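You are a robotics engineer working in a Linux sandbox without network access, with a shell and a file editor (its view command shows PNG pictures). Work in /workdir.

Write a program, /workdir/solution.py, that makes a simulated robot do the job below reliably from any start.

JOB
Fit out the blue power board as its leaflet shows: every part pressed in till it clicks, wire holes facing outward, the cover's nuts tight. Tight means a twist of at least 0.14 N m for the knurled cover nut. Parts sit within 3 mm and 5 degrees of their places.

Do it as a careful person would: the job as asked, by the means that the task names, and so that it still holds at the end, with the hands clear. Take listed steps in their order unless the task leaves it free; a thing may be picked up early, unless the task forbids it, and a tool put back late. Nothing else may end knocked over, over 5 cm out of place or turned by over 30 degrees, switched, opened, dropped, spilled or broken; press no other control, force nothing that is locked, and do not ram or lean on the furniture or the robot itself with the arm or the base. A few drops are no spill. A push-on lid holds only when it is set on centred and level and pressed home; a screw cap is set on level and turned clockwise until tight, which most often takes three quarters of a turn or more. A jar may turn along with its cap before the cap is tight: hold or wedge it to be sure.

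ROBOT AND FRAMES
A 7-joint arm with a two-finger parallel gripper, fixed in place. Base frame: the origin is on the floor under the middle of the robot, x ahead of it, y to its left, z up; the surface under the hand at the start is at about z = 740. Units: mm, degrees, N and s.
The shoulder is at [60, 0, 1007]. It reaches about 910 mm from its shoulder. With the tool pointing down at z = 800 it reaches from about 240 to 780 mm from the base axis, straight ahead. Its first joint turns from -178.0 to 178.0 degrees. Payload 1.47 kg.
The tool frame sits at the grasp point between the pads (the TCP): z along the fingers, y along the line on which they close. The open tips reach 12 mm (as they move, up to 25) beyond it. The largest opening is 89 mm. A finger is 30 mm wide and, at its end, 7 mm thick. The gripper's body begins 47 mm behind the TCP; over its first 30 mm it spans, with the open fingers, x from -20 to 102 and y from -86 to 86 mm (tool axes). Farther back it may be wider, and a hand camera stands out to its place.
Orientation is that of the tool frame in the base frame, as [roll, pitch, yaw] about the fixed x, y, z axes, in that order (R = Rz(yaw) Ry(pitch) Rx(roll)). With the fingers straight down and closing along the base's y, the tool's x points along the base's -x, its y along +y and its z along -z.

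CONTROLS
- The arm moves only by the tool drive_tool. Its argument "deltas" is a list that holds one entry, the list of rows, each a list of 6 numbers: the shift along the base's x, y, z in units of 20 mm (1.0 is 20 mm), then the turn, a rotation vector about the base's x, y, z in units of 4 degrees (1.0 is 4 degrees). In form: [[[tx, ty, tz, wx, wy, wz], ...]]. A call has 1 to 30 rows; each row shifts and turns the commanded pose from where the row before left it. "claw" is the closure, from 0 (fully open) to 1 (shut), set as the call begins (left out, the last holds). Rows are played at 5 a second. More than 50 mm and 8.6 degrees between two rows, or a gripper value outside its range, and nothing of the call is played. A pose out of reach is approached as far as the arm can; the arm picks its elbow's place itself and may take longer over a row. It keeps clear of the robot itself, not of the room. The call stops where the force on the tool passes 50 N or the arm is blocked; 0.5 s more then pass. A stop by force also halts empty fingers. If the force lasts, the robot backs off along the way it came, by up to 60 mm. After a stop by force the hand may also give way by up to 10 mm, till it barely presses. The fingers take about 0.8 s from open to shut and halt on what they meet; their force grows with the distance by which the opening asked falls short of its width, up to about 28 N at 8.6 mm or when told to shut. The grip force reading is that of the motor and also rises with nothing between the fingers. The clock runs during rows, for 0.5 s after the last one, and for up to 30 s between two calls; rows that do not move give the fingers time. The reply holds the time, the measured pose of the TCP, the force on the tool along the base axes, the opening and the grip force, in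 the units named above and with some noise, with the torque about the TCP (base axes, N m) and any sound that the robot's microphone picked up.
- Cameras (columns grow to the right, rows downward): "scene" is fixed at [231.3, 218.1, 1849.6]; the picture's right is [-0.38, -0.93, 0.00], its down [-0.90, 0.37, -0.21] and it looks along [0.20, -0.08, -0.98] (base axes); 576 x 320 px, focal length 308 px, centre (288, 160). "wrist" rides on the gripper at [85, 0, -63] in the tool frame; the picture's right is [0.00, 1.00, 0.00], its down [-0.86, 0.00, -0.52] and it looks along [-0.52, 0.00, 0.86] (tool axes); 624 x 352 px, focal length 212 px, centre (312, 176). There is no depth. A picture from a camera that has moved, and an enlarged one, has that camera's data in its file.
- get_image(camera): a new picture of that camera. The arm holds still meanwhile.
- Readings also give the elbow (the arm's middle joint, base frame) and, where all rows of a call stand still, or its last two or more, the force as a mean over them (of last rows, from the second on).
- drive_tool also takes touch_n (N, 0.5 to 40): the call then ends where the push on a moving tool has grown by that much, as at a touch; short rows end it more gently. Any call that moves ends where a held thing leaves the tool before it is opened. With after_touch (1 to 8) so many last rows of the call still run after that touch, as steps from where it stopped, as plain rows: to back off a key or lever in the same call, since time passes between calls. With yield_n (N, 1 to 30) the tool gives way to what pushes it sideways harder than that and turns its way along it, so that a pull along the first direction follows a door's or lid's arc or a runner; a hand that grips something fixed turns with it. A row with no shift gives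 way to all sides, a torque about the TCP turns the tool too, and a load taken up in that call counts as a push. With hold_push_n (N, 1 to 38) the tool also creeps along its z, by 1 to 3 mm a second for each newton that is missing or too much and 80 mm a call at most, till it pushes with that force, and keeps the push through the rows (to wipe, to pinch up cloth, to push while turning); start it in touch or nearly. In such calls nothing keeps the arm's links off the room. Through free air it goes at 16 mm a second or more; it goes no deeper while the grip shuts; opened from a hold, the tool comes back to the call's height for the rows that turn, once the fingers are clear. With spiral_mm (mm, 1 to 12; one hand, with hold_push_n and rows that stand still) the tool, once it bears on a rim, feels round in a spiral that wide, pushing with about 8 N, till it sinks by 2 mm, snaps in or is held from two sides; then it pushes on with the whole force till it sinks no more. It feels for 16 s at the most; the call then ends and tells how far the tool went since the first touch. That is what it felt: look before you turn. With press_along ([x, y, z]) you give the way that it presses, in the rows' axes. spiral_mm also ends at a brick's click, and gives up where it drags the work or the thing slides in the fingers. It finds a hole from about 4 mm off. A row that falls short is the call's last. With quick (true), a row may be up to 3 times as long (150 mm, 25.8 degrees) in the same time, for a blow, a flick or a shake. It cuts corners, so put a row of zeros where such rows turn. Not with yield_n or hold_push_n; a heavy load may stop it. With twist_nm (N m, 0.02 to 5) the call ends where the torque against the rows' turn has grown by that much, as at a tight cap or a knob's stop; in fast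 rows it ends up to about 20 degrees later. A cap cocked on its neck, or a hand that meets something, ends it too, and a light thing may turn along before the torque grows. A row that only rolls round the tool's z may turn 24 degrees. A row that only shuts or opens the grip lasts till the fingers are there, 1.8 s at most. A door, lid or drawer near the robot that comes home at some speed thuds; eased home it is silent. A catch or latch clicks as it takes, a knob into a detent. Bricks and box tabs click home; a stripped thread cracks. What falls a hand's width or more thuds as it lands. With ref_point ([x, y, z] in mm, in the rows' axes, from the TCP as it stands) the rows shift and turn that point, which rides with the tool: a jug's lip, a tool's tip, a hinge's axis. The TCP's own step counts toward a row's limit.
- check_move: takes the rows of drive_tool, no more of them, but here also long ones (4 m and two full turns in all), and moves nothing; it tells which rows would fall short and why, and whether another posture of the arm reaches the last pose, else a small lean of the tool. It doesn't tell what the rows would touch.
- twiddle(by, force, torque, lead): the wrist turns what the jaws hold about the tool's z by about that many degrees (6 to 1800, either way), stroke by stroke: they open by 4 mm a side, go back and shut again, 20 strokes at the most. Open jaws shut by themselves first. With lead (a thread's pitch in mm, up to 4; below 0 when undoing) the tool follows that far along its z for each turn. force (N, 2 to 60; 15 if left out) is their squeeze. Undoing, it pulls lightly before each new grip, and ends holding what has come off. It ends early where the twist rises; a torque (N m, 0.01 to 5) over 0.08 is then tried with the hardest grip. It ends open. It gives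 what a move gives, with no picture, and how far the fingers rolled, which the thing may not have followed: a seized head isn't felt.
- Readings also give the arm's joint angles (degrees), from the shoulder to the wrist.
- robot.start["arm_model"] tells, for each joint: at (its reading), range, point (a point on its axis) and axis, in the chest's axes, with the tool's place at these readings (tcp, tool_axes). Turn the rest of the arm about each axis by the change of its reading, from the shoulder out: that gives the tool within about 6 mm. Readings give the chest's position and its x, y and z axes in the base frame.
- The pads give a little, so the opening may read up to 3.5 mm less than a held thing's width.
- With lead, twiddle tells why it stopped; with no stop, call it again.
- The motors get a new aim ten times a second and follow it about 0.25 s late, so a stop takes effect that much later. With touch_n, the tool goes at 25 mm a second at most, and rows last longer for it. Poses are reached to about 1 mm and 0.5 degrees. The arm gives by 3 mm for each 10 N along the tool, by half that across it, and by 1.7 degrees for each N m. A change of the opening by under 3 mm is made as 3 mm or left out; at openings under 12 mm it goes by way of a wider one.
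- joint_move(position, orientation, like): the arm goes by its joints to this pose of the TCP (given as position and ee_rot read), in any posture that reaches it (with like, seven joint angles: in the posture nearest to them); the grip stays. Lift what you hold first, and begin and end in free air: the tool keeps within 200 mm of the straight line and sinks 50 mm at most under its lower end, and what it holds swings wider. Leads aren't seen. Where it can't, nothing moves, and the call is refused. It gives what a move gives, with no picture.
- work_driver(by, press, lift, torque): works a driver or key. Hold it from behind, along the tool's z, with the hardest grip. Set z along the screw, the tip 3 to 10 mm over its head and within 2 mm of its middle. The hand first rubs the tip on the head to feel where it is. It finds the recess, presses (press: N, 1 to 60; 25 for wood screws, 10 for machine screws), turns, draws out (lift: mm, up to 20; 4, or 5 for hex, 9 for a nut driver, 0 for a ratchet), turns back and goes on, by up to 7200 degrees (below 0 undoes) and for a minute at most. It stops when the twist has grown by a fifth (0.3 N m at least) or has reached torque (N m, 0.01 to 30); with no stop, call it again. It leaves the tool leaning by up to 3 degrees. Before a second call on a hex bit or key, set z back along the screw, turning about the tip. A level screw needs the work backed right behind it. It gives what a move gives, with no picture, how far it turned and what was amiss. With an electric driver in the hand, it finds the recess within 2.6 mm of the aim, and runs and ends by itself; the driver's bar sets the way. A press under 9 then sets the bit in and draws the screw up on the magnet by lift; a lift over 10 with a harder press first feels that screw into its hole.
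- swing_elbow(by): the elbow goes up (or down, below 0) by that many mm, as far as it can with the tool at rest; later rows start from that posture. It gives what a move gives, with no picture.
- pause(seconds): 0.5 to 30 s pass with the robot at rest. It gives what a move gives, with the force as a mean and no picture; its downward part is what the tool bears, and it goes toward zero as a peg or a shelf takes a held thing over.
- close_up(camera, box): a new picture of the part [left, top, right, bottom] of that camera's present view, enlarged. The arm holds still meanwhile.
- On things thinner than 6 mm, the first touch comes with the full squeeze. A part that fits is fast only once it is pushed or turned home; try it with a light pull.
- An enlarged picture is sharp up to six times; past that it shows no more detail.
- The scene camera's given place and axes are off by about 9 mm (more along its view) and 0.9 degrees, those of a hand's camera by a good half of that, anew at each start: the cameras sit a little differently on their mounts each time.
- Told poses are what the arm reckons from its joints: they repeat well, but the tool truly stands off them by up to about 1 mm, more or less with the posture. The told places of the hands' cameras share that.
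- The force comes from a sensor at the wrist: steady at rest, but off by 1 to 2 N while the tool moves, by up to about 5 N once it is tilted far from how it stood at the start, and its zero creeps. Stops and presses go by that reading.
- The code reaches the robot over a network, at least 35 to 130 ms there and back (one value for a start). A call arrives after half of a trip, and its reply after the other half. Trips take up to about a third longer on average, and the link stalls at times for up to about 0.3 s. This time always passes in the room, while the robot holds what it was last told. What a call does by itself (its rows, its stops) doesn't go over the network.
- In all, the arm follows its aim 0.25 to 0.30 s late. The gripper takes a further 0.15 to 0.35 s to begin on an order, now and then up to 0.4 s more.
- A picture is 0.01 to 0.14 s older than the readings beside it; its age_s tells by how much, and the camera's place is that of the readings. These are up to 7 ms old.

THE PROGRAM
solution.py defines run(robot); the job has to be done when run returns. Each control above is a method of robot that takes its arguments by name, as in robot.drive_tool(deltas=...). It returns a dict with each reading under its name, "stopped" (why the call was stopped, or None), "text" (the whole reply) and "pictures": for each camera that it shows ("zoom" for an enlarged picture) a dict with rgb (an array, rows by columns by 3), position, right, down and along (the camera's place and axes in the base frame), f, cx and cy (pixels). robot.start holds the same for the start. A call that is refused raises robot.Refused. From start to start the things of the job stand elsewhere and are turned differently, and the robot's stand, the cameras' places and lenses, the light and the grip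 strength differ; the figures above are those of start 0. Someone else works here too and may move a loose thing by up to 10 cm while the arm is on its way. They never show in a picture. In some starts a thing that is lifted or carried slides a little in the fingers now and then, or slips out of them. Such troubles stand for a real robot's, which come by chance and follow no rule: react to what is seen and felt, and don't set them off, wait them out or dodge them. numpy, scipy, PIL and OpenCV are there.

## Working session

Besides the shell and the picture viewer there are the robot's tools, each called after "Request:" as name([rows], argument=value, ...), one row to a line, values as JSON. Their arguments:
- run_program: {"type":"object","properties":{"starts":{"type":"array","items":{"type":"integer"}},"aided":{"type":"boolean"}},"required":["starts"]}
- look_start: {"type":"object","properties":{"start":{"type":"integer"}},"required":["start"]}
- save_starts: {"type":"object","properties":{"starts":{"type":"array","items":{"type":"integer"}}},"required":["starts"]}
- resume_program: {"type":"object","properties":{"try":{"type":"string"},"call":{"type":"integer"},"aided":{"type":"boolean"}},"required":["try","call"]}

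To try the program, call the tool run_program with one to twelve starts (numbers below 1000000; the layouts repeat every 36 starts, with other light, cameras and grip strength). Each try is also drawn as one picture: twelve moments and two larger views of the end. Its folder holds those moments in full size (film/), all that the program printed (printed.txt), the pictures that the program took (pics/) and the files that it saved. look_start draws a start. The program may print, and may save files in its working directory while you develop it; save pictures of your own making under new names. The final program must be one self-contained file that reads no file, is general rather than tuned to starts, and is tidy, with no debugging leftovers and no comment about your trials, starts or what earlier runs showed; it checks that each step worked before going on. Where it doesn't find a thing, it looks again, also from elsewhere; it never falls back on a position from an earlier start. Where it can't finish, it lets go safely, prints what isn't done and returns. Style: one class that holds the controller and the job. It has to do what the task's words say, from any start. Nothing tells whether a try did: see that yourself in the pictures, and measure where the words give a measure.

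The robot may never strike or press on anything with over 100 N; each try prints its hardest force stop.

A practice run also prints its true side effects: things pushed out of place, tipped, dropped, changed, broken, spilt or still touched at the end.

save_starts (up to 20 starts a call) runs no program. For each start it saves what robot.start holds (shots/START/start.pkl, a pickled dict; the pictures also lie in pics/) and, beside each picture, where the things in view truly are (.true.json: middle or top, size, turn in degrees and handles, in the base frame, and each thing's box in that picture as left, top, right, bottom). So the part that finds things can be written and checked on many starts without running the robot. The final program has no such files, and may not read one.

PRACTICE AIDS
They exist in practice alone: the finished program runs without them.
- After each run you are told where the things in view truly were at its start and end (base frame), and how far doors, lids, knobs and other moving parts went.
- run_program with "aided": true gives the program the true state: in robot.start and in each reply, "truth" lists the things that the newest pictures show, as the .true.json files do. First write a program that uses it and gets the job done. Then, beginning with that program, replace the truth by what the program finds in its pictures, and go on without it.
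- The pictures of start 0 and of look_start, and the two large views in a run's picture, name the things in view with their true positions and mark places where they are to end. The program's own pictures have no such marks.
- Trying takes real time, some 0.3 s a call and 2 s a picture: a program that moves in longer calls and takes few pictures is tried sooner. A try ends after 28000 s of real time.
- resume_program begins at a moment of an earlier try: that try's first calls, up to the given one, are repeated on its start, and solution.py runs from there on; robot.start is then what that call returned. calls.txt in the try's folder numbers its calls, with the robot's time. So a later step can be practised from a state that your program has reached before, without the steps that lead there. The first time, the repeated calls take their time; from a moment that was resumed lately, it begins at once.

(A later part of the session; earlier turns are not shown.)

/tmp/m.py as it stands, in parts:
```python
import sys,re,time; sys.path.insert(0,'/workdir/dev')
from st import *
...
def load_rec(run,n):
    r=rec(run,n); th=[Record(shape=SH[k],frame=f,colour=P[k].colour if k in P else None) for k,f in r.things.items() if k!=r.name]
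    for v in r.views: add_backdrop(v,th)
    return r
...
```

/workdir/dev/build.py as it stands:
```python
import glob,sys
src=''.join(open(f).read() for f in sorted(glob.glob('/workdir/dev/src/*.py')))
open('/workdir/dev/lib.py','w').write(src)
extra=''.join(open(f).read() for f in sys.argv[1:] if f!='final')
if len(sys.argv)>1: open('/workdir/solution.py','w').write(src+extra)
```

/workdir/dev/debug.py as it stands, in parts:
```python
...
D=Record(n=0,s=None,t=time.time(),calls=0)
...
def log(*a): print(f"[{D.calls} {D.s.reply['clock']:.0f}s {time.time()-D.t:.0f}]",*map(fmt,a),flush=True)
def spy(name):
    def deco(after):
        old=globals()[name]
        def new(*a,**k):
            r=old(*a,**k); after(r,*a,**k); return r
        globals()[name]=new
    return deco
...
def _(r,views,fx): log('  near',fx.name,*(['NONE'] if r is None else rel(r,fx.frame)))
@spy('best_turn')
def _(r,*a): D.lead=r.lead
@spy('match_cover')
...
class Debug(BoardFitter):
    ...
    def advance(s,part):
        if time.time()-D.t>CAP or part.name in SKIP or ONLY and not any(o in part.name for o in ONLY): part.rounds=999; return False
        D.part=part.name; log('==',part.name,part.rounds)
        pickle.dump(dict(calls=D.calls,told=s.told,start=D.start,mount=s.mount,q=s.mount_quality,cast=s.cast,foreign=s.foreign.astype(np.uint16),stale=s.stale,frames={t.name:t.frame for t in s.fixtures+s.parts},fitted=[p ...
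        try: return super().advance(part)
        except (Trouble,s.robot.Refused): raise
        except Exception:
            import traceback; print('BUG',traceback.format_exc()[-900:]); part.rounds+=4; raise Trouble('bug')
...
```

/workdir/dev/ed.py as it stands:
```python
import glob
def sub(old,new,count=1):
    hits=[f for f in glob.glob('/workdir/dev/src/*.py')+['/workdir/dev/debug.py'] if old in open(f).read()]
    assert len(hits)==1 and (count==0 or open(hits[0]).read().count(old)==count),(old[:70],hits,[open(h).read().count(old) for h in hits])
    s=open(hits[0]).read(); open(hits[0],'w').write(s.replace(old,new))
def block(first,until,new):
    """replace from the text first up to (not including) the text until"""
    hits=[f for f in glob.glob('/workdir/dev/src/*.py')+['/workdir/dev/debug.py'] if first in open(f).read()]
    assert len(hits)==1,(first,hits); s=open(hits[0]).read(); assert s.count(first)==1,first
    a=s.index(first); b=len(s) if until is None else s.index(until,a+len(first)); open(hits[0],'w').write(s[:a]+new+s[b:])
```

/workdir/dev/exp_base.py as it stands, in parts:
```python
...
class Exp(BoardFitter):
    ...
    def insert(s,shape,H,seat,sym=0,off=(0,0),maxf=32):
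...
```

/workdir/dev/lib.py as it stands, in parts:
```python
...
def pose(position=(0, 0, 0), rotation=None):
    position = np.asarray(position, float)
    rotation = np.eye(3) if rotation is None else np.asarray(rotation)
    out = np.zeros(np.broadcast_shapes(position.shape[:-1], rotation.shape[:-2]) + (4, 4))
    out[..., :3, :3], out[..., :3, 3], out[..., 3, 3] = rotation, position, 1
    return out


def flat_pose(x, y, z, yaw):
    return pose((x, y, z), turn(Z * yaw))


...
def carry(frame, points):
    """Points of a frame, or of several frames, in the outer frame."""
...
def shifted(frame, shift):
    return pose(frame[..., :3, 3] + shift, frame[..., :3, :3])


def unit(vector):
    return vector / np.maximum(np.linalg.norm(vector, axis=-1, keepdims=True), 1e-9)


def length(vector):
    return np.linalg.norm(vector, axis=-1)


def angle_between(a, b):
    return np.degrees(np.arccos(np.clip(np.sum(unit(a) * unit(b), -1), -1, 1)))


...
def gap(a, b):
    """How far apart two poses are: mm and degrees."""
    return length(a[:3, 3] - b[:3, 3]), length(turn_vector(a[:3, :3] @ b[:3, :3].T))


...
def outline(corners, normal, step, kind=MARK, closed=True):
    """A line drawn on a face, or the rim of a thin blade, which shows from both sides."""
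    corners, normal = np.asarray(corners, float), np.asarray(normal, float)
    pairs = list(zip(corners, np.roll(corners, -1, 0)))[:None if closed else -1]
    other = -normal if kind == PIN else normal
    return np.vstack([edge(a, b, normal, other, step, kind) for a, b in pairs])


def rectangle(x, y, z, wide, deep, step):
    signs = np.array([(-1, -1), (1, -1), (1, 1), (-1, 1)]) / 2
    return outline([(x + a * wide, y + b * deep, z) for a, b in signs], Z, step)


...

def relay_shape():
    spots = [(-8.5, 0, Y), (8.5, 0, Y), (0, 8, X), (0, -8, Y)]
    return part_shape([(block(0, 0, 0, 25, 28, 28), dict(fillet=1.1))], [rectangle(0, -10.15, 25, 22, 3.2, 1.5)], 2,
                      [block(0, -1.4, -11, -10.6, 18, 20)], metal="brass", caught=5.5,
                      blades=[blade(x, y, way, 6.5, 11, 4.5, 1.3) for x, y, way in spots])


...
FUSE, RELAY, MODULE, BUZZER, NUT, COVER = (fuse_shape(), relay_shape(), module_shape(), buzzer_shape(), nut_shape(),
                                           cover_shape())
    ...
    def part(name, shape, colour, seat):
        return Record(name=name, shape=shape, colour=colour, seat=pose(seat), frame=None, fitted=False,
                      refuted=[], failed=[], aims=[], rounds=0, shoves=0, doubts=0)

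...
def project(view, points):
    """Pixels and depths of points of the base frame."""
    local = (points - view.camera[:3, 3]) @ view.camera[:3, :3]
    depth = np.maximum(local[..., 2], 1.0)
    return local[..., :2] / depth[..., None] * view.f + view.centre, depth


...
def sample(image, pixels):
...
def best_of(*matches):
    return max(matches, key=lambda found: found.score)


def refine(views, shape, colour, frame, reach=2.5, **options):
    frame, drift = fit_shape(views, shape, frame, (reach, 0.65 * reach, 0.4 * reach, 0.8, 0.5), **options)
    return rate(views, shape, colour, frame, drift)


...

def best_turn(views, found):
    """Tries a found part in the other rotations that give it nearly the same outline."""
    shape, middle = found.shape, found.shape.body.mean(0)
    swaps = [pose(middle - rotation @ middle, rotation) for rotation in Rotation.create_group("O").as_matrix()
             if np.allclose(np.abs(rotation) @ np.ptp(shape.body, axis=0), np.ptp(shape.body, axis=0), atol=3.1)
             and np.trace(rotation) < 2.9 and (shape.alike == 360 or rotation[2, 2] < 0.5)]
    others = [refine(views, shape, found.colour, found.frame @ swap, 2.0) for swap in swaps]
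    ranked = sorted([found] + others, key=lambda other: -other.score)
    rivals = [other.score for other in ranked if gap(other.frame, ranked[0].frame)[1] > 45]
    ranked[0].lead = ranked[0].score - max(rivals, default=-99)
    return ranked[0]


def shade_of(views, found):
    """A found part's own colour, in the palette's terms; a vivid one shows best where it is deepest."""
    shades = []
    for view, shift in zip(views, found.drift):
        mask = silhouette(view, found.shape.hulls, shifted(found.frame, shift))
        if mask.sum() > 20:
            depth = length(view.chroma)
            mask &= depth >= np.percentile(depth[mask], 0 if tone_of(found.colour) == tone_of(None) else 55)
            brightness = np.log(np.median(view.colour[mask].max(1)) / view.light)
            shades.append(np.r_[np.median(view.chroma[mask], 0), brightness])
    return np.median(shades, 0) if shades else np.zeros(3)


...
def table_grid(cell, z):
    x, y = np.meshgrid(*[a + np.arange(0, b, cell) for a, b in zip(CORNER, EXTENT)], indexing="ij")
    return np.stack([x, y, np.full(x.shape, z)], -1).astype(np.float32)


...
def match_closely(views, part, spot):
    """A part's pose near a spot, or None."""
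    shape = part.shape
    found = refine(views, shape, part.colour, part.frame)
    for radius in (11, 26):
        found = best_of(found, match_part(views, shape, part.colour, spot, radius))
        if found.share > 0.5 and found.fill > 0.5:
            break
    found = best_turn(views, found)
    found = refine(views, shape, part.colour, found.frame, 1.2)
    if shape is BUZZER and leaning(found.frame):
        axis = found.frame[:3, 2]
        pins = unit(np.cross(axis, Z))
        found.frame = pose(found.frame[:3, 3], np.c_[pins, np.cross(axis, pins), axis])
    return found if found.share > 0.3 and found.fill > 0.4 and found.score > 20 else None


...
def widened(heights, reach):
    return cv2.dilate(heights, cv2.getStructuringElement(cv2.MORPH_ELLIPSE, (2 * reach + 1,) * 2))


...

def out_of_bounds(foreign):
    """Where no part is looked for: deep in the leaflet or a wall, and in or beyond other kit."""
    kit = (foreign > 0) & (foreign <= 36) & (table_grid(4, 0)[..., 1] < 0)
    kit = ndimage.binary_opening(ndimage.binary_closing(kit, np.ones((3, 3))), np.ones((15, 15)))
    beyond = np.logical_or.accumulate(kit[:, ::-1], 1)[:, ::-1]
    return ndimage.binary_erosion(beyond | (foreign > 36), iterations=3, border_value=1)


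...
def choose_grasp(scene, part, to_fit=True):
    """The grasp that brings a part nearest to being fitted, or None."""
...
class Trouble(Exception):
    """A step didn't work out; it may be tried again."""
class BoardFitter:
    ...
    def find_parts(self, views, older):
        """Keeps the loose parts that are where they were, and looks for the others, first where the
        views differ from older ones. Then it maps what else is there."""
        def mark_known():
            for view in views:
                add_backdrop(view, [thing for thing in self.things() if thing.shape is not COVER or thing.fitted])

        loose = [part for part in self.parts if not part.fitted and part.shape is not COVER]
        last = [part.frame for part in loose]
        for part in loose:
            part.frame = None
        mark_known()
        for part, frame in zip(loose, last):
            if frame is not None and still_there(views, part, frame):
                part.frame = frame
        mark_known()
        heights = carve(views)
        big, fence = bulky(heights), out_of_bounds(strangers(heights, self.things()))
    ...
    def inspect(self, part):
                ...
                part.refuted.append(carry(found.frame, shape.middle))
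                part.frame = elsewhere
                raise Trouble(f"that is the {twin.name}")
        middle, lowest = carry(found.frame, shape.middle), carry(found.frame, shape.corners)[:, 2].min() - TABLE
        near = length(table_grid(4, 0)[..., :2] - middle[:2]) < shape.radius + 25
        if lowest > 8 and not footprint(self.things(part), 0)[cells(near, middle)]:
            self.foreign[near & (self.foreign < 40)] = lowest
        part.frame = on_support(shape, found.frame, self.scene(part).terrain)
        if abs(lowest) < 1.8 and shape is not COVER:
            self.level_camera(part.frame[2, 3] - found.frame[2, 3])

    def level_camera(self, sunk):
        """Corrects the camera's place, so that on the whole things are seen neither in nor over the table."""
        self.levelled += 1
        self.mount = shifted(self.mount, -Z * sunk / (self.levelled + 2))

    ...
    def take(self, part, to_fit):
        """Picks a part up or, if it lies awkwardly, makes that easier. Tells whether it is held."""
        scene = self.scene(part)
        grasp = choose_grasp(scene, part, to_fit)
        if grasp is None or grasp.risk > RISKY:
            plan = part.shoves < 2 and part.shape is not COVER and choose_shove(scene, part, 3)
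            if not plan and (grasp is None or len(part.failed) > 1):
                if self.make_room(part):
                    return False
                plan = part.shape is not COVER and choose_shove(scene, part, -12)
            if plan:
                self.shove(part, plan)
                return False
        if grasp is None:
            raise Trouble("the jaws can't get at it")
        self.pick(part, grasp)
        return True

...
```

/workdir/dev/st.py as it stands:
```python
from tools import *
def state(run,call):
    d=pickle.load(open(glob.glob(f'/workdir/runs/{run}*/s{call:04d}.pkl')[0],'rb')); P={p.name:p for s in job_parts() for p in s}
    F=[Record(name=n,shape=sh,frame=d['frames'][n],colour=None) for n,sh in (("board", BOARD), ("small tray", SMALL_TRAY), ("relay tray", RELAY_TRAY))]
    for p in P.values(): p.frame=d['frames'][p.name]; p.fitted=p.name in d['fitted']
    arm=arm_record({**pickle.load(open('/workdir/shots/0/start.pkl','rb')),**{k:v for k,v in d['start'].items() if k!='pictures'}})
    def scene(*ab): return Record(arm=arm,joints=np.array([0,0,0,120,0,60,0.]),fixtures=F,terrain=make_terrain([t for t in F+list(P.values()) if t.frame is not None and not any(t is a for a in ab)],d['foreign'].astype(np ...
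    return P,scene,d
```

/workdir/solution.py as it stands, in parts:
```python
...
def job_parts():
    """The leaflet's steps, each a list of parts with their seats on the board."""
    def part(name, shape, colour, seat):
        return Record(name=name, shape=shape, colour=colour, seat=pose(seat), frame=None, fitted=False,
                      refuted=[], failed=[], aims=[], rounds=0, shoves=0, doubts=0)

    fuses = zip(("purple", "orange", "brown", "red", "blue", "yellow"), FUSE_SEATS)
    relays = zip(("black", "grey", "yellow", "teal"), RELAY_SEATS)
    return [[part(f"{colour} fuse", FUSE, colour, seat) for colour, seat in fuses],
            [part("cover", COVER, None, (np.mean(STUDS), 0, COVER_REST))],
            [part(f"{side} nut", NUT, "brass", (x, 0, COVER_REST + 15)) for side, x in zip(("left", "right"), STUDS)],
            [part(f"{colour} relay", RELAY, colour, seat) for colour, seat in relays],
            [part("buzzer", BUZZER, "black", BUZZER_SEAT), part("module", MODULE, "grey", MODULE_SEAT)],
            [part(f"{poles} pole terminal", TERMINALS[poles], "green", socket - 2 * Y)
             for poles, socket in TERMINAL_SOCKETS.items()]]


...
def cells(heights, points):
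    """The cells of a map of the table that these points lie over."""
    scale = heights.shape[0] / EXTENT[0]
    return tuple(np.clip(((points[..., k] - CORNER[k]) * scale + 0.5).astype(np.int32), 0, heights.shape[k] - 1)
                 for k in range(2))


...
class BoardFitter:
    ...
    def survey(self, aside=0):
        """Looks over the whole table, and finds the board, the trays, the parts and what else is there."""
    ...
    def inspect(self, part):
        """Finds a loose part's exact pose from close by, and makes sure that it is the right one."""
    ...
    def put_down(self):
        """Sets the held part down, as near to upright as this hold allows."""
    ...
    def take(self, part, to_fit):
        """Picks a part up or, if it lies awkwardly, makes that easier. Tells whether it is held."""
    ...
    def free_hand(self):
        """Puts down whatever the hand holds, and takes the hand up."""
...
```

View /tmp/v.png

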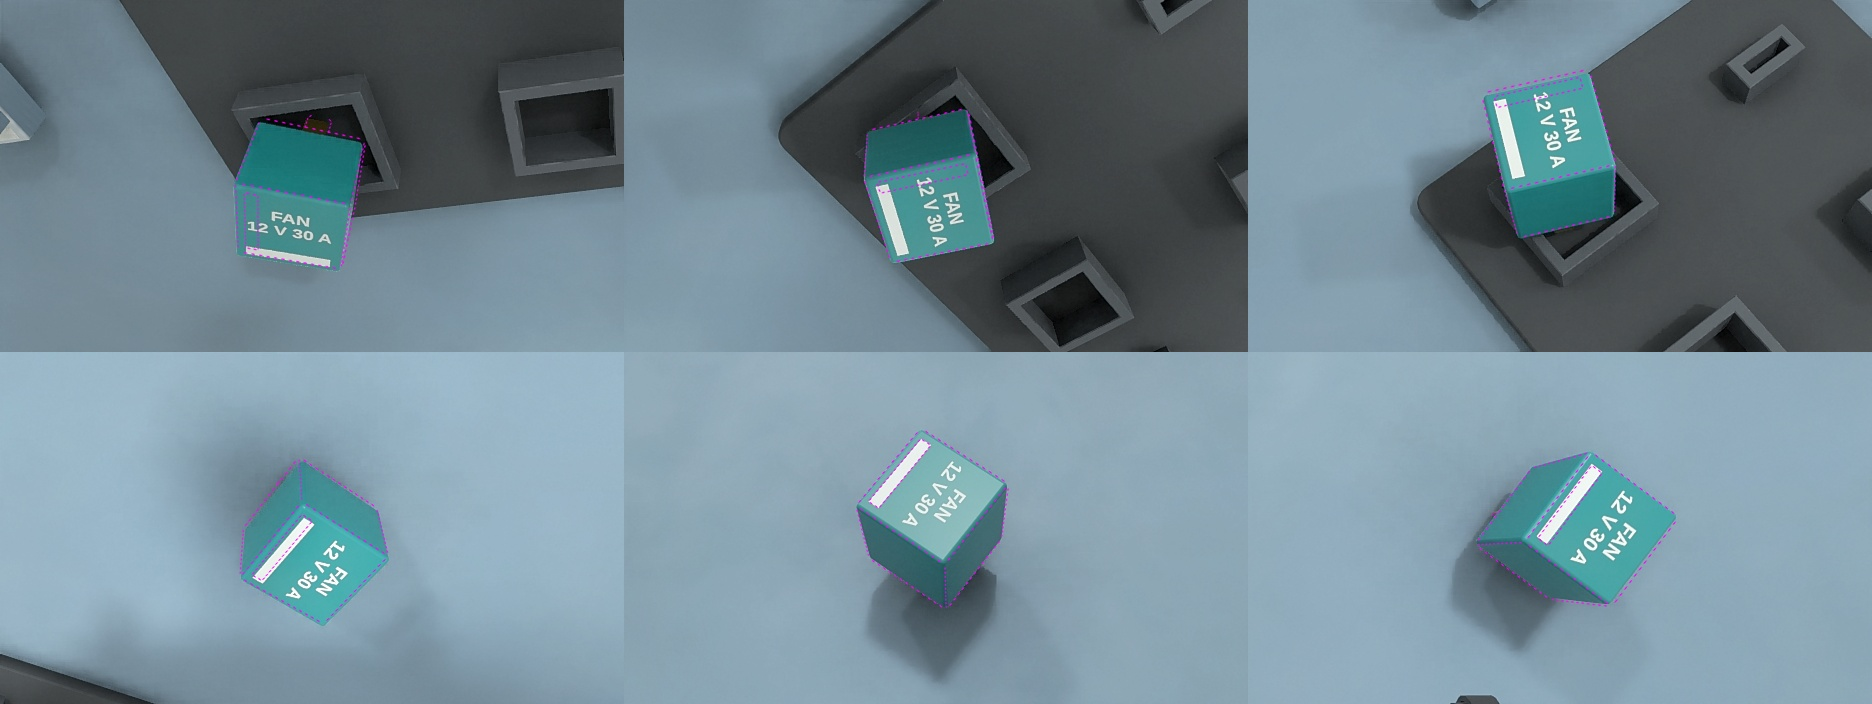

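```bash
cat > /tmp/e.py <<'E'
import sys; sys.path.insert(0,'/workdir/dev')
from ed import *
sub('''def relay_shape():
    spots''','''STRIPE = 0, -10.15, 25, 22, 3.2  # the white mark on a relay's top: its middle, width and depth


def relay_shape():
    spots''')
sub('[rectangle(0, -10.15, 25, 22, 3.2, 1.5)]','[rectangle(*STRIPE, 1.5)]')
block('def best_turn(views, found):','def shade_of','''def stripe_sign(views, found):
    """How clearly a relay's white stripe shows where a match has it, from 0 to 1."""
    stripe, top = rectangle(*STRIPE[:3], 19, 0.6, 1)[:, :3], rectangle(0, 0, STRIPE[2], 23, 13, 1)[:, :3]
    signs = [0.0]
    for view, shift in zip(views, found.drift):
        frame = shifted(found.frame, shift)
        if unit(view.camera[:3, 3] - frame[:3, 3]) @ frame[:3, 2] > 0.35:
            white, rest = (sample(view.colour, project(view, carry(frame, points))[0]).min(1) for points in (stripe, top))
            signs.append(np.clip(np.log((np.percentile(white, 25) + 10) / (np.median(rest) + 10)) / 0.3, 0, 1))
    return max(signs)


def best_turn(views, found):
    """Tries a found part in the other rotations that give it nearly the same outline."""
    shape, middle = found.shape, found.shape.body.mean(0)
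    swaps = [pose(middle - rotation @ middle, rotation) for rotation in Rotation.create_group("O").as_matrix()
             if np.allclose(np.abs(rotation) @ np.ptp(shape.body, axis=0), np.ptp(shape.body, axis=0), atol=3.1)
             and np.trace(rotation) < 2.9 and (shape.alike == 360 or rotation[2, 2] < 0.5)]
    others = [refine(views, shape, found.colour, found.frame @ swap, 2.0) for swap in swaps]
    return max([found] + others, key=lambda other: other.score + (shape is RELAY and 25 * stripe_sign(views, other)))


def across_fins(views, found):
    """The module's fins fit nearly as well an edge further on, and either way round: tries those poses."""
    for _ in range(3):
        starts = product((0, 180), np.linspace(-4.5, 4.5, 7), (-4, -2, 0, 2, 4))
        best = best_of(*(refine(views, MODULE, found.colour, found.frame @ flat_pose(x, 0, z, yaw), 1.2)
                         for yaw, x, z in starts))
        if best.score < found.score + 10:
            break
        found = best
    return found


''')
sub('''    found = refine(views, shape, part.colour, found.frame, 1.2)
''','''    found = refine(views, shape, part.colour, found.frame, 1.2)
    if shape is MODULE:
        found = across_fins(views, found)
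''')
sub('''@spy('best_turn')
def _(r,*a): D.lead=r.lead''','''@spy('best_turn')
def _(r,views,f): D.lead=stripe_sign(views,r) if r.shape is RELAY else 0''')
sub('''        if abs(lowest) < 1.8 and shape is not COVER:
            self.level_camera(part.frame[2, 3] - found.frame[2, 3])''','''        sunk = part.frame[2, 3] - found.frame[2, 3]
        if abs(lowest) < 1.8 and sunk < 2 and shape is not COVER:
            self.level_camera(sunk)''')
sub('''        last = [part.frame for part in loose]
''','''        muddled = {part.colour for part in loose if part.frame is None and not older}
        last = [None if part.colour in muddled else part.frame for part in loose]
''')
sub('''        views differ from older ones. Then it maps what else is there."""''','''        views differ from older ones; without those, it doubts all that have a missing part's colour.
        Then it maps what else is there."""''')
sub('''        if grasp is None:
            raise Trouble("the jaws can't get at it")''','''        if grasp is None:
            self.foreign = trimmed(self.foreign, part.frame[:3, 3])
            raise Trouble("the jaws can't get at it")''')
sub('''def out_of_bounds(foreign):''','''def trimmed(foreign, point):
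    """A map of unknown things with a cell of their margin taken off about a point."""
    return np.where(length(table_grid(4, 0)[..., :2] - point[:2]) < 60, -widened(-foreign, 1), foreign)


def out_of_bounds(foreign):''')
E
cd /workdir/dev; python3 /tmp/e.py && python3 build.py; awk 'length>120' src/*.py; export OMP_NUM_THREADS=1 OPENBLAS_NUM_THREADS=1; cat > /tmp/r.py <<'E'
import sys; sys.path.insert(0,'/tmp')
from m import *
for d in sorted(glob.glob('/workdir/runs/02[467]*')):
    out=[]
    for n,c in re.findall(r'x(\d+) insp (\w+) relay',open(d+'/printed.txt').read()):
        if c=='NONE': continue
        run=d.split('/')[-1]; r=load_rec(run,int(n)); f0=refine(r.views,RELAY,c,r.got,1.2); b=best_turn(r.views,f0)
        S=[stripe_sign(r.views,refine(r.views,RELAY,c,r.got@flat_pose(0,0,0,y),2)) for y in (0,90,180,270)]
        out.append(f"{n}{c[0]}:{''.join(str(min(9,int(s*10))) for s in S)}"+('!' if gap(b.frame,r.got)[1]>40 else ''))
    print(run,*out,flush=True)
E
time python3 /tmp/r.py
```

```text
            white, rest = (sample(view.colour, project(view, carry(frame, points))[0]).min(1) for points in (stripe, top))
024_start12 096b:9100 102g:9000 107y:9000 112t:9000 116t:9002
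024_start14 090b:9000 094b:9000 099g:9100 103g:9000 108y:9000 112y:9000 117t:9000 121t:9000 125t:9000
024_start27 080b:9000 085g:9000 091y:0000 095y:9000 100t:0000 113t:9000
024_start3 081b:9000 087g:0000 091g:9000 096y:0000 100y:9010 105t:9000
024_start3
026_start47 086b:9000 090b:9000 096g:9000 100g:9000 106y:0000 110y:9100 116t:9000
026_start56 085b:9000 091g:9000 095g:9000 101y:9000 105y:9000 109y:9000 113y:9000 119t:9000
026_start60 134b:0000 138b:9000
027_start73 092b:9000 098g:9000 102g:9000 108y:9000 112y:9000 119t:0900! 133t:9030
027_start79 078b:9000 090g:8000 094g:9000 100y:9000 106t:9000
027_start88 074b:9100 081g:0000 093y:9000 099t:9000 103t:9000
027_start96 113b:9000 117b:9040 123g:0000 127g:9000 133y:0000 137y:9000 144t:9000 148t:9100
real	1m3.411s
user	1m2.842s
sys	0m0.309s
```

```bash
cat > /tmp/e.py <<'E'
import sys; sys.path.insert(0,'/workdir/dev')
from ed import *
sub('''            white, rest = (sample(view.colour, project(view, carry(frame, points))[0]).min(1) for points in (stripe, top))
''','''            white, rest = (sample(view.colour, project(view, carry(frame, line))[0]).min(1) for line in (stripe, top))
''')
E
cd /workdir/dev; python3 /tmp/e.py && python3 build.py; export OMP_NUM_THREADS=1 OPENBLAS_NUM_THREADS=1; cat > /tmp/n.py <<'E'
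import sys; sys.path.insert(0,'/workdir/dev')
from st import *
np.set_printoptions(suppress=True,precision=1,linewidth=200)
P,scene,d=state('027_start96',922); n=P['right nut']; d['foreign']=d['foreign'].astype(np.float32)
for k in range(4):
    s=scene(n); g=choose_grasp(s,n); print(k,g and (g.purpose,g.cost,g.risk,angle_between(g.tool[:3,2],-Z),g.tool[:3,3],g.tool[:3,1],g.opening)); d['foreign']=trimmed(d['foreign'],n.frame[:3,3])
E
python3 /tmp/n.py; cat exp6.py | head -30
```

```text
0 None
1 (1, np.float64(11.927296636433839), np.float64(4.898975596144247), np.float64(60.00049078410992), array([ 853.9, -143.1,  768.2]), array([ 0.4, -0.9, -0. ]), np.float64(26.438395054740113))
2 (1, np.float64(9.822419252802352), np.float64(3.426794815291643), np.float64(52.50101551432457), array([ 858.8, -143.6,  769.9]), array([ 0.6, -0.8, -0. ]), np.float64(31.02404464991048))
3 (1, np.float64(9.022419252802353), np.float64(2.6267948152916434), np.float64(52.50101551432457), array([ 858.8, -143.6,  769.9]), array([ 0.6, -0.8, -0. ]), np.float64(32.02404464991048))
RESUME='/workdir/runs/024_start12/s0165.pkl'
class Exp(Debug):
    def push(s,height,rim,limit):
        first, sent, clicks = s.tool[:3, 3], np.zeros(3), s.clicks
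        for k in range(14):
            step = np.r_[GAIN * s.force[:2] * (s.force[2] > 2), -1.9*(s.force[2]<limit)]
            s.play([np.r_[step, 0, 0, 0], np.zeros(6), np.zeros(6)])
            sent += step
            log(height(),s.force,'sent',sent,'went',s.tool[:3,3]-first,turn_vector(s.tool[:3,:3]@R0.T) if k else '',np.array(s.reply['ft_torque']).round(2).tolist())
            if k==0: R0=s.tool[:3,:3]
            if s.clicks > clicks or s.force[2]>limit: break
        for w in (X,-X,-X,X,Y,-Y,-Y,Y):
            if s.clicks>clicks: break
            s.play([np.r_[w*1.5, 0, 0, 0], np.zeros(6), np.zeros(6)]); sent+=w*1.5
            log('wiggle',w,height(),s.force,'went',s.tool[:3,3]-first)
        log('snap',s.clicks>clicks)
        s.play([np.r_[0.9 * (s.tool[:3, 3] - first - sent), 0, 0, 0], np.zeros(6), np.zeros(6)])
    def fit_out(s):
        p=s.parts[0]; D.part=p.name
        p.frame=pickle.load(open('/workdir/runs/024_start12/x011_insp.pkl','rb'))['got']
        seat=min(seats_of(p,s.board),key=lambda f:gap(f,p.frame)[1])
        try: s.press_home(p,seat)
        except Trouble as t: print(t)
GAIN=.2
CLASS=Exp
```

```bash
cd /workdir/dev; cat > exp7.py <<'E'
class Exp(Debug):
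    def fit_out(s):
        s.survey(0)
        if any(p.frame is None for p in s.parts): s.survey(9)
        T={t['name']:np.array(t['centre']) for t in s.robot.start.get('truth',[])} if isinstance(s.robot.start.get('truth'),list) else {}
        W={'six':'6','two':'2','finned':'module','round':'buzzer','clear':'cover'}
        for n,c in T.items():
            w=n.split(); nm=W.get(w[0],w[0]); nm=nm if nm in('module','buzzer','cover') else nm+' '+('pole terminal' if 'pole' in n else w[-1])
            for p in s.parts:
                if p.name==nm and (p.frame is None or length(carry(p.frame,p.shape.middle)[:2]-c[:2])>14): log('WRONG',nm,c,None if p.frame is None else p.frame[:3,3])
        log('all',[(p.name[:9],p.frame[:2,3].round().astype(int).tolist()) for p in s.parts if p.frame is not None])
        inl=s.scene().terrain.inland
        def awk(p):
            m=carry(p.frame,p.shape.middle); r=length(m[:2]); return max(r-815,315-r,(35+p.shape.radius-inl[cells(inl,m)])*2)
        todo=sorted([p for p in s.parts if p.frame is not None and p.shape is not COVER],key=lambda p:-awk(p))
        log('awk',[(p.name,round(awk(p))) for p in todo[:5]])
        for p in [p for p in todo[:2] if awk(p)>0]:
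            D.part=p.name
            for k in range(5):
                if time.time()-D.t>CAP: return
                log('==',p.name,k+1)
                pickle.dump(dict(calls=D.calls,told=s.told,start=D.start,mount=s.mount,q=s.mount_quality,cast=s.cast,foreign=s.foreign.astype(np.uint16),stale=s.stale,frames={t.name:t.frame for t in s.fixtures+s.parts},fitted=[]),open(f's{D.calls:04d}.pkl','wb'))
                try:
                    if s.stale or p.frame is None: s.survey(0)
                    if p.frame is None: break
                    s.inspect(p)
                    if s.take(p,False): s.put_down(); print('MOVED'); break
                except (Trouble,s.robot.Refused) as t: print(f'{p.name}: {t}'); s.free_hand()
CLASS=Exp
CAP=700
E
python3 build.py debug.py exp7.py; python3 -c "import ast;ast.parse(open('/workdir/solution.py').read())"
```

```text
(no output)
```

Request:
run_program(starts=[132,121,133,134,138,137,125,127,129,131,123,142], aided=true)

```text
start 132: the simulator could not run this start; take another

start 121: the program ran to its end; ended at 125 s after 76 calls; force stops 0; side effects: none; picture: runs/028_start121/film.png
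truly, at the start (base frame, mm): blue power board middle [548.0, -12.0, 765.0], turned -90.0 degrees; clear fuse cover middle [673.0, 11.0, 747.0], turned -76.0 degrees; black relay middle [715.0, 154.0, 754.0], turned 52.0 degrees; grey relay middle [373.0, 230.0, 754.0], turned 165.0 degrees; yellow relay middle [562.0, 338.0, 754.0], turned 16.0 degrees; teal relay middle [359.0, 109.0, 754.0], turned 72.0 degrees; purple blade fuse middle [649.0, -300.0, 748.0], turned -46.0 degrees; orange blade fuse middle [662.0, -179.0, 748.0], turned 160.0 degrees; brown blade fuse middle [715.0, -230.0, 742.0], turned 133.0 degrees; red blade fuse middle [390.0, -10.0, 742.0], turned 77.0 degrees; blue blade fuse middle [691.0, -133.0, 742.0], turned 12.0 degrees; yellow blade fuse middle [716.0, -117.0, 742.0], turned 138.0 degrees; finned converter module middle [832.0, 231.0, 754.0], turned -67.0 degrees; round alarm buzzer middle [441.0, 102.0, 751.0], turned -100.0 degrees; six pole terminal middle [384.0, -137.0, 747.0], turned -31.0 degrees; two pole terminal middle [435.0, -354.0, 747.0], turned 102.0 degrees
truly, at the end (base frame, mm): blue power board middle [548.0, -12.0, 765.0], turned -90.0 degrees; clear fuse cover middle [673.0, 11.0, 747.0], turned -76.0 degrees; black relay middle [715.0, 154.0, 754.0], turned 52.0 degrees; grey relay middle [373.0, 230.0, 754.0], turned 165.0 degrees; yellow relay middle [562.0, 338.0, 754.0], turned 16.0 degrees; teal relay middle [359.0, 109.0, 754.0], turned 72.0 degrees; purple blade fuse middle [649.0, -300.0, 748.0], turned -46.0 degrees; orange blade fuse middle [662.0, -179.0, 748.0], turned 160.0 degrees; brown blade fuse middle [715.0, -230.0, 742.0], turned 133.0 degrees; red blade fuse middle [390.0, -10.0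, 742.0], turned 77.0 degrees; blue blade fuse middle [691.0, -133.0, 742.0], turned 12.0 degrees; yellow blade fuse middle [716.0, -117.0, 742.0], turned 138.0 degrees; finned converter module middle [832.0, 231.0, 754.0], turned -67.0 degrees; round alarm buzzer middle [441.0, 102.0, 751.0], turned -100.0 degrees; six pole terminal middle [384.0, -137.0, 747.0], turned -31.0 degrees; two pole terminal middle [435.0, -354.0, 747.0], turned 102.0 degrees
5s 955] awk [[module 42] [3 pole terminal 39] [left nut 23] [black relay 4] [4 pole terminal -14]]

start 133: the program ran to its end; ended at 92 s after 77 calls; force stops 0; side effects: none; picture: runs/028_start133/film.png
truly, at the start (base frame, mm): blue power board middle [548.0, -12.0, 765.0], turned -90.0 degrees; clear fuse cover middle [671.0, 4.0, 747.0], turned -82.0 degrees; black relay middle [729.0, 192.0, 754.0], turned 172.0 degrees; grey relay middle [622.0, 277.0, 764.0], turned 135.0 degrees; yellow relay middle [404.0, 180.0, 754.0], turned -54.0 degrees; teal relay middle [476.0, 340.0, 754.0], turned -59.0 degrees; purple blade fuse middle [585.0, -188.0, 748.0], turned -57.0 degrees; brown blade fuse middle [399.0, -76.0, 742.0], turned 68.0 degrees; red blade fuse middle [793.0, -288.0, 742.0], turned 47.0 degrees; blue blade fuse middle [484.0, -332.0, 748.0], turned 43.0 degrees; yellow blade fuse middle [542.0, -314.0, 758.0], turned 66.0 degrees; finned converter module middle [779.0, 259.0, 754.0], turned 97.0 degrees; round alarm buzzer middle [667.0, -140.0, 751.0], turned -160.0 degrees; six pole terminal middle [475.0, -185.0, 753.0], turned 28.0 degrees; two pole terminal middle [355.0, -170.0, 747.0], turned 56.0 degrees; four pole terminal middle [421.0, -46.0,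 747.0], turned 35.0 degrees
truly, at the end (base frame, mm): blue power board middle [548.0, -12.0, 765.0], turned -90.0 degrees; clear fuse cover middle [671.0, 4.0, 747.0], turned -82.0 degrees; black relay middle [729.0, 192.0, 754.0], turned 172.0 degrees; grey relay middle [622.0, 277.0, 764.0], turned 135.0 degrees; yellow relay middle [404.0, 180.0, 754.0], turned -54.0 degrees; teal relay middle [476.0, 340.0, 754.0], turned -59.0 degrees; purple blade fuse middle [585.0, -188.0, 748.0], turned -57.0 degrees; brown blade fuse middle [399.0, -76.0, 742.0], turned 68.0 degrees; red blade fuse middle [793.0, -288.0, 742.0], turned 47.0 degrees; blue blade fuse middle [484.0, -332.0, 748.0], turned 43.0 degrees; yellow blade fuse middle [542.0, -314.0, 758.0], turned 66.0 degrees; finned converter module middle [779.0, 259.0, 754.0], turned 97.0 degrees; round alarm buzzer middle [667.0, -140.0, 751.0], turned -160.0 degrees; six pole terminal middle [475.0, -185.0, 753.0], turned 28.0 degrees; two pole terminal middle [355.0, -170.0, 747.0], turned 56.0 degrees; four pole terminal middle [421.0, -46.0, 747.0], turned 35.0 degrees
 -137]]]
[77 91s 958] awk [[black relay 36] [right nut 23] [red fuse 22] [module 11] [left nut 7]]

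start 134: the program ran to its end; ended at 117 s after 70 calls; force stops 0; side effects: none; picture: runs/028_start134/film.png
truly, at the start (base frame, mm): blue power board middle [598.0, 38.0, 765.0], turned -90.0 degrees; clear fuse cover middle [768.0, 48.0, 747.0], turned -89.0 degrees; black relay middle [502.0, 409.0, 754.0], turned 14.0 degrees; grey relay middle [660.0, 332.0, 758.0], turned -7.0 degrees; yellow relay middle [704.0, 270.0, 754.0], turned 145.0 degrees; teal relay middle [586.0, 306.0, 764.0], turned 133.0 degrees; purple blade fuse middle [622.0, -207.0, 748.0], turned -113.0 degrees; orange blade fuse middle [811.0, -228.0, 742.0], turned -23.0 degrees; brown blade fuse middle [477.0, -346.0, 742.0], turned 170.0 degrees; red blade fuse middle [781.0, -85.0, 742.0], turned 112.0 degrees; blue blade fuse middle [503.0, 76.0, 742.0], turned -84.0 degrees; yellow blade fuse middle [766.0, -292.0, 742.0], turned 54.0 degrees; finned converter module middle [594.0, 429.0, 754.0], turned 75.0 degrees; round alarm buzzer middle [585.0, 202.0, 756.0], turned 1.0 degrees; six pole terminal middle [709.0, -55.0, 747.0], turned 124.0 degrees; two pole terminal middle [844.0, -238.0, 747.0], turned -167.0 degrees
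truly, at the end (base frame, mm): blue power board middle [598.0, 38.0, 765.0], turned -90.0 degrees; clear fuse cover middle [768.0, 48.0, 747.0], turned -89.0 degrees; black relay middle [502.0, 409.0, 754.0], turned 14.0 degrees; grey relay middle [660.0, 332.0, 758.0], turned -7.0 degrees; yellow relay middle [704.0, 270.0, 754.0], turned 145.0 degrees; teal relay middle [586.0, 306.0, 764.0], turned 133.0 degrees; red blade fuse middle [781.0, -85.0, 742.0], turned 112.0 degrees; blue blade fuse middle [503.0, 76.0, 742.0], turned -84.0 degrees; finned converter module middle [594.0, 429.0, 754.0], turned 75.0 degrees; round alarm buzzer middle [585.0, 202.0, 756.0], turned 1.0 degrees; six pole terminal middle [709.0, -55.0, 747.0], turned 124.0 degrees; two pole terminal middle [844.0, -238.0, 747.0], turned -167.0 degrees; four pole terminal middle [398.0, 51.0, 747.0], turned -151.0 degrees; three pole terminal middle [427.0, -3.0, 747.0], turned -172.0 degrees; five pole terminal middle [482.0, -236.0, 747.0], turned -42.0 degrees; knurled cover nut middle [449.0, 97.0, 746.0], turned 66.0 degrees
17s 911] awk [[2 pole terminal 59] [orange fuse 25] [red fuse 9] [yellow fuse 5] [brown fuse -14]]

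start 138: the program ran to its end; ended at 119 s after 78 calls; force stops 0; side effects: none; picture: runs/028_start138/film.png
truly, at the start (base frame, mm): blue power board middle [601.0, 151.0, 765.0], turned -90.0 degrees; clear fuse cover middle [749.0, 107.0, 747.0], turned -70.0 degrees; black relay middle [483.0, 273.0, 754.0], turned -90.0 degrees; grey relay middle [777.0, 260.0, 754.0], turned 156.0 degrees; yellow relay middle [679.0, 514.0, 754.0], turned -145.0 degrees; teal relay middle [567.0, 382.0, 760.0], turned 68.0 degrees; purple blade fuse middle [810.0, -84.0, 742.0], turned 1.0 degrees; orange blade fuse middle [389.0, 91.0, 742.0], turned 6.0 degrees; brown blade fuse middle [666.0, -30.0, 748.0], turned 122.0 degrees; red blade fuse middle [422.0, 183.0, 742.0], turned 26.0 degrees; blue blade fuse middle [515.0, -176.0, 742.0], turned -8.0 degrees; yellow blade fuse middle [463.0, 79.0, 742.0], turned -60.0 degrees; finned converter module middle [428.0, 426.0, 754.0], turned -72.0 degrees; round alarm buzzer middle [467.0, 485.0, 751.0], turned 143.0 degrees; six pole terminal middle [818.0, -154.0, 747.0], turned 120.0 degrees; two pole terminal middle [448.0, -192.0, 747.0], turned -22.0 degrees
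truly, at the end (base frame, mm): blue power board middle [601.0, 151.0, 765.0], turned -90.0 degrees; clear fuse cover middle [749.0, 107.0, 747.0], turned -70.0 degrees; black relay middle [483.0, 273.0, 754.0], turned -90.0 degrees; grey relay middle [777.0, 260.0, 754.0], turned 156.0 degrees; yellow relay middle [679.0, 514.0, 754.0], turned -145.0 degrees; teal relay middle [567.0, 382.0, 760.0], turned 68.0 degrees; purple blade fuse middle [810.0, -84.0, 742.0], turned 1.0 degrees; orange blade fuse middle [389.0, 91.0, 742.0], turned 6.0 degrees; brown blade fuse middle [666.0, -30.0, 748.0], turned 122.0 degrees; red blade fuse middle [422.0, 183.0, 742.0], turned 26.0 degrees; blue blade fuse middle [515.0, -176.0, 742.0], turned -8.0 degrees; yellow blade fuse middle [463.0, 79.0, 742.0], turned -60.0 degrees; finned converter module middle [428.0, 426.0, 754.0], turned -72.0 degrees; round alarm buzzer middle [467.0, 485.0, 751.0], turned 143.0 degrees; six pole terminal middle [818.0, -154.0, 747.0], turned 120.0 degrees; two pole terminal middle [448.0, -192.0, 747.0], turned -22.0 degrees
 920] awk [[purple fuse 46] [yellow relay 45] [grey relay 28] [6 pole terminal 18] [right nut 15]]

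start 137: the simulator could not run this start; take another

start 125: the simulator could not run this start; take another

start 127: the simulator could not run this start; take another

start 129: the simulator could not run this start; take another

start 131: the program ran to its end; ended at 122 s after 72 calls; force stops 0; side effects: none; picture: runs/028_start131/film.png
truly, at the start (base frame, mm): blue power board middle [490.0, 139.0, 765.0], turned 167.0 degrees; clear fuse cover middle [696.0, 135.0, 747.0], turned -91.0 degrees; black relay middle [612.0, 310.0, 760.0], turned 65.0 degrees; grey relay middle [720.0, 371.0, 754.0], turned 41.0 degrees; yellow relay middle [518.0, 402.0, 760.0], turned 86.0 degrees; teal relay middle [290.0, 281.0, 754.0], turned -179.0 degrees; purple blade fuse middle [290.0, 79.0, 742.0], turned 123.0 degrees; orange blade fuse middle [328.0, -170.0, 742.0], turned 165.0 degrees; brown blade fuse middle [663.0, -66.0, 748.0], turned 138.0 degrees; red blade fuse middle [385.0, -115.0, 742.0], turned 126.0 degrees; blue blade fuse middle [800.0, -108.0, 742.0], turned 15.0 degrees; yellow blade fuse middle [638.0, 9.0, 742.0], turned 151.0 degrees; finned converter module middle [622.0, 401.0, 761.0], turned 156.0 degrees; round alarm buzzer middle [440.0, 431.0, 751.0], turned -84.0 degrees; six pole terminal middle [723.0, -11.0, 747.0], turned -63.0 degrees; two pole terminal middle [728.0, -115.0, 747.0], turned -154.0 degrees
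truly, at the end (base frame, mm): blue power board middle [490.0, 139.0, 765.0], turned 167.0 degrees; clear fuse cover middle [696.0, 135.0, 747.0], turned -91.0 degrees; black relay middle [612.0, 310.0, 760.0], turned 65.0 degrees; grey relay middle [720.0, 371.0, 754.0], turned 41.0 degrees; yellow relay middle [518.0, 402.0, 760.0], turned 86.0 degrees; teal relay middle [290.0, 281.0, 754.0], turned -179.0 degrees; purple blade fuse middle [290.0, 79.0, 742.0], turned 123.0 degrees; orange blade fuse middle [328.0, -170.0, 742.0], turned 165.0 degrees; brown blade fuse middle [663.0, -66.0, 748.0], turned 138.0 degrees; red blade fuse middle [385.0, -115.0, 742.0], turned 126.0 degrees; blue blade fuse middle [800.0, -108.0, 742.0], turned 15.0 degrees; yellow blade fuse middle [638.0, 9.0, 742.0], turned 151.0 degrees; finned converter module middle [622.0, 401.0, 761.0], turned 156.0 degrees; round alarm buzzer middle [440.0, 431.0, 751.0], turned -84.0 degrees; six pole terminal middle [723.0, -11.0, 747.0], turned -63.0 degrees; two pole terminal middle [728.0, -115.0, 747.0], turned -154.0 degrees
33] awk [[5 pole terminal 45] [grey relay 34] [6 pole terminal 33] [purple fuse 15] [left nut 12]]

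start 123: the simulator could not run this start; take another

start 142: the simulator could not run this start; take another
```

```bash
cd /workdir/runs; ls -d 028*; ps aux --sort=-rss | head -5 | cut -c1-150; dmesg 2>/dev/null | tail -5; df -h /workdir | tail -1; for d in 028*; do echo "## $d"; grep -v "^ *$" $d/printed.txt | cut -c1-620; done
```

```text
028_start121
028_start123
028_start125
028_start127
028_start129
028_start131
028_start132
028_start133
028_start134
028_start137
028_start138
028_start142
USER       PID %CPU %MEM    VSZ   RSS TTY      STAT START   TIME COMMAND
root         1  0.4  0.3  67096 14956 ?        S<Ll Dec25   4:03 /process_api --firecracker-init --addr 0.0.0.0:2024 --max-ws-buffer-size 32768 --bloc
agent    15872  0.0  0.1   7112  4216 ?        R    07:38   0:00 ps aux --sort=-rss
agent    15874  0.0  0.0   7696  3320 ?        S    07:38   0:00 cut -c1-150
/dev/vda        252G  6.6G   75G   9% /
## 028_start121
[7 10s 9] mount [-11.5 3.1 13.5] [-0.5 -0.5 0.4] 0.86
[50 49s 900] x001 survey missing [] new []
[57 90s 919] mount [-11.7 3 13.3] [-0.5 -0.4 0.4] 0.94
[63 101s 932] fixture board [546.1 -11.3] -90.1 [0.1 0.1 0.2] [-0.3 -0.4 -0.1]
[69 114s 943] fixture small tray [582.2 -258.6] -90.1 [0.6 -3.2 1.9] [-0.3 -0.2 -0.1]
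[76 125s 955] fixture relay tray [571.4 222.2] -90.1 [0.1 -0.4 2.2] [0.7 -0.4 0]
[76 125s 955] all [[purple fu [648 -300]] [orange fu [657 -178]] [brown fus [711 -228]] [red fuse [389 -7]] [blue fuse [692 -132]] [yellow fu [712 -116]] [cover [673 12]] [left nut [653 -368]] [right nut [714 -286]] [black rel [718 158]] [grey rela [365 231]] [yellow re [567 339]] [teal rela [360 115]] [buzzer [439 102]] [module [823 227]] [6 pole te [384 -133]] [2 pole te [434 -349]] [4 pole te [492 -351]] [3 pole te [738 -11]] [5 pole te [334 -186]]]
[76 125s 955] awk [[module 42] [3 pole terminal 39] [left nut 23] [black relay 4] [4 pole terminal -14]]
## 028_start123
[7 11s 8] mount [-0.4 3.2 -1.7] [0.2 -0.5 0.1] 0.93
## 028_start125
[9 12s 10] mount [-6 1.1 0.7] [-0 0 -0.2] 0.95
## 028_start127
[7 11s 9] mount [12.9 -0.1 -15.5] [-0.1 -0.6 0.1] 0.92
## 028_start129
[7 10s 8] mount [-6.4 1.3 3.2] [0.7 0.7 -0.1] 0.77
## 028_start131
[7 11s 9] mount [-2 -0.3 17.7] [0.5 -0.1 0.1] 0.95
[50 55s 885] x001 survey missing [] new []
[58 97s 909] fixture board [489 139.5] 166.5 [-0.6 -0.6 -0.5] [-0.2 -0.1 -0.2]
[65 110s 921] fixture small tray [583 -105.7] -89.9 [-0.2 -0.1 0.6] [-0.3 -0 -0]
[72 122s 933] fixture relay tray [576.7 334.5] -89.2 [0.2 0 1.6] [0.3 0.2 0.1]
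[72 122s 933] all [[purple fu [288 82]] [orange fu [326 -168]] [brown fus [660 -64]] [red fuse [383 -111]] [blue fuse [802 -106]] [yellow fu [635 11]] [cover [700 138]] [left nut [725 -64]] [right nut [384 5]] [black rel [618 313]] [grey rela [725 376]] [yellow re [511 405]] [teal rela [282 281]] [buzzer [440 433]] [module [622 399]] [6 pole te [726 -9]] [2 pole te [725 -114]] [4 pole te [431 -12]] [3 pole te [354 -41]] [5 pole te [621 -225]]]
[72 122s 933] awk [[5 pole terminal 45] [grey relay 34] [6 pole terminal 33] [purple fuse 15] [left nut 12]]
## 028_start132
[7 11s 9] mount [6.6 -4.3 -2.9] [0.2 0.4 0.1] 0.9
## 028_start133
[7 10s 8] mount [3.3 0.2 -7.7] [0.2 -0.1 -0.2] 0.71
[50 45s 902] x001 survey missing [] new []
[57 55s 912] mount [4.5 0.1 -6.6] [0.2 -0.9 -0.3] 0.82
[64 69s 926] fixture board [546.6 -9.8] -90 [-1.1 2 0.1] [-0.1 -0.1 0]
[71 80s 937] fixture small tray [582.6 -254.2] -90 [-0.5 1.9 1] [-0.3 -0.1 -0.1]
[77 91s 948] fixture relay tray [573.1 226.2] -90.1 [0.4 2.8 1.6] [0.2 0.1 -0.2]
[77 91s 958] x002 survey missing [] new [[orange fuse [696 -318 743]] [red fuse [788 -283 742]] [blue fuse [484 -328 747]] [cover [670 6 740]] [2 pole terminal [354 -167 749]]]
[77 91s 958] all [[purple fu [586 -190]] [orange fu [696 -318]] [brown fus [400 -73]] [red fuse [788 -283]] [blue fuse [484 -328]] [yellow fu [542 -314]] [cover [670 6]] [left nut [438 -411]] [right nut [774 -258]] [black rel [723 194]] [grey rela [621 277]] [yellow re [407 175]] [teal rela [479 334]] [buzzer [667 -140]] [module [789 261]] [6 pole te [473 -182]] [2 pole te [354 -167]] [4 pole te [419 -43]] [3 pole te [402 76]] [5 pole te [713 -137]]]
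[77 91s 958] awk [[black relay 36] [right nut 23] [red fuse 22] [module 11] [left nut 7]]
## 028_start134
[7 11s 8] mount [-0.2 -0.3 0] [0.7 0.2 -0.2] 0.93
[50 55s 868] x001 survey missing [] new []
[57 95s 891] fixture board [597.3 38.2] -89.9 [0.3 -0.2 0] [-0 -0.1 0.1]
[63 106s 901] fixture small tray [632.9 -206.7] -90 [0.6 -0.8 0.9] [-0.2 -0.2 -0.1]
[70 117s 911] fixture relay tray [548.4 272.8] -89.9 [-0.2 0.8 1.5] [0.5 0.2 -0.1]
[70 117s 911] all [[purple fu [620 -208]] [orange fu [812 -227]] [brown fus [476 -344]] [red fuse [778 -81]] [blue fuse [502 73]] [yellow fu [768 -288]] [cover [769 48]] [left nut [447 98]] [right nut [761 -153]] [black rel [508 411]] [grey rela [658 326]] [yellow re [697 274]] [teal rela [585 306]] [buzzer [584 203]] [module [584 432]] [6 pole te [705 -55]] [2 pole te [839 -235]] [4 pole te [398 49]] [3 pole te [426 -6]] [5 pole te [484 -232]]]
[70 117s 911] awk [[2 pole terminal 59] [orange fuse 25] [red fuse 9] [yellow fuse 5] [brown fuse -14]]
## 028_start137
[7 10s 8] mount [-4.7 1.4 1.4] [0.4 -0 0.6] 0.96
## 028_start138
[7 10s 8] mount [5 1.1 -2.7] [-0.4 -0 0.6] 0.9
[50 48s 830] x001 survey missing [] new []
[57 59s 843] mount [4.4 1.1 -3.1] [-0.4 0.3 0.5] 0.94
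[63 72s 865] fixture board [602.1 151.2] -89.9 [-0.3 1 1.1] [0.1 -0.1 0.2]
[70 96s 888] fixture small tray [633.9 -108.9] -90.2 [0.8 -0.2 0.9] [-0.1 -0 -0]
[78 118s 908] fixture relay tray [647.4 385.1] -86.5 [0.1 -0 2.5] [-0.4 0.2 -0.1]
[78 118s 920] x002 survey missing [] new [[cover [754 105 740]]]
[78 118s 920] all [[purple fu [812 -86]] [orange fu [393 91]] [brown fus [665 -31]] [red fuse [426 185]] [blue fuse [517 -178]] [yellow fu [465 77]] [cover [754 105]] [left nut [707 -40]] [right nut [623 -222]] [black rel [485 265]] [grey rela [773 264]] [yellow re [694 521]] [teal rela [575 382]] [buzzer [470 485]] [module [431 425]] [6 pole te [815 -158]] [2 pole te [450 -195]] [4 pole te [402 -42]] [3 pole te [450 -57]] [5 pole te [708 -92]]]
[78 118s 920] awk [[purple fuse 46] [yellow relay 45] [grey relay 28] [6 pole terminal 18] [right nut 15]]
## 028_start142
[7 10s 9] mount [-4.1 -6.3 8.8] [0.8 -0.3 -0.1] 0.95
```

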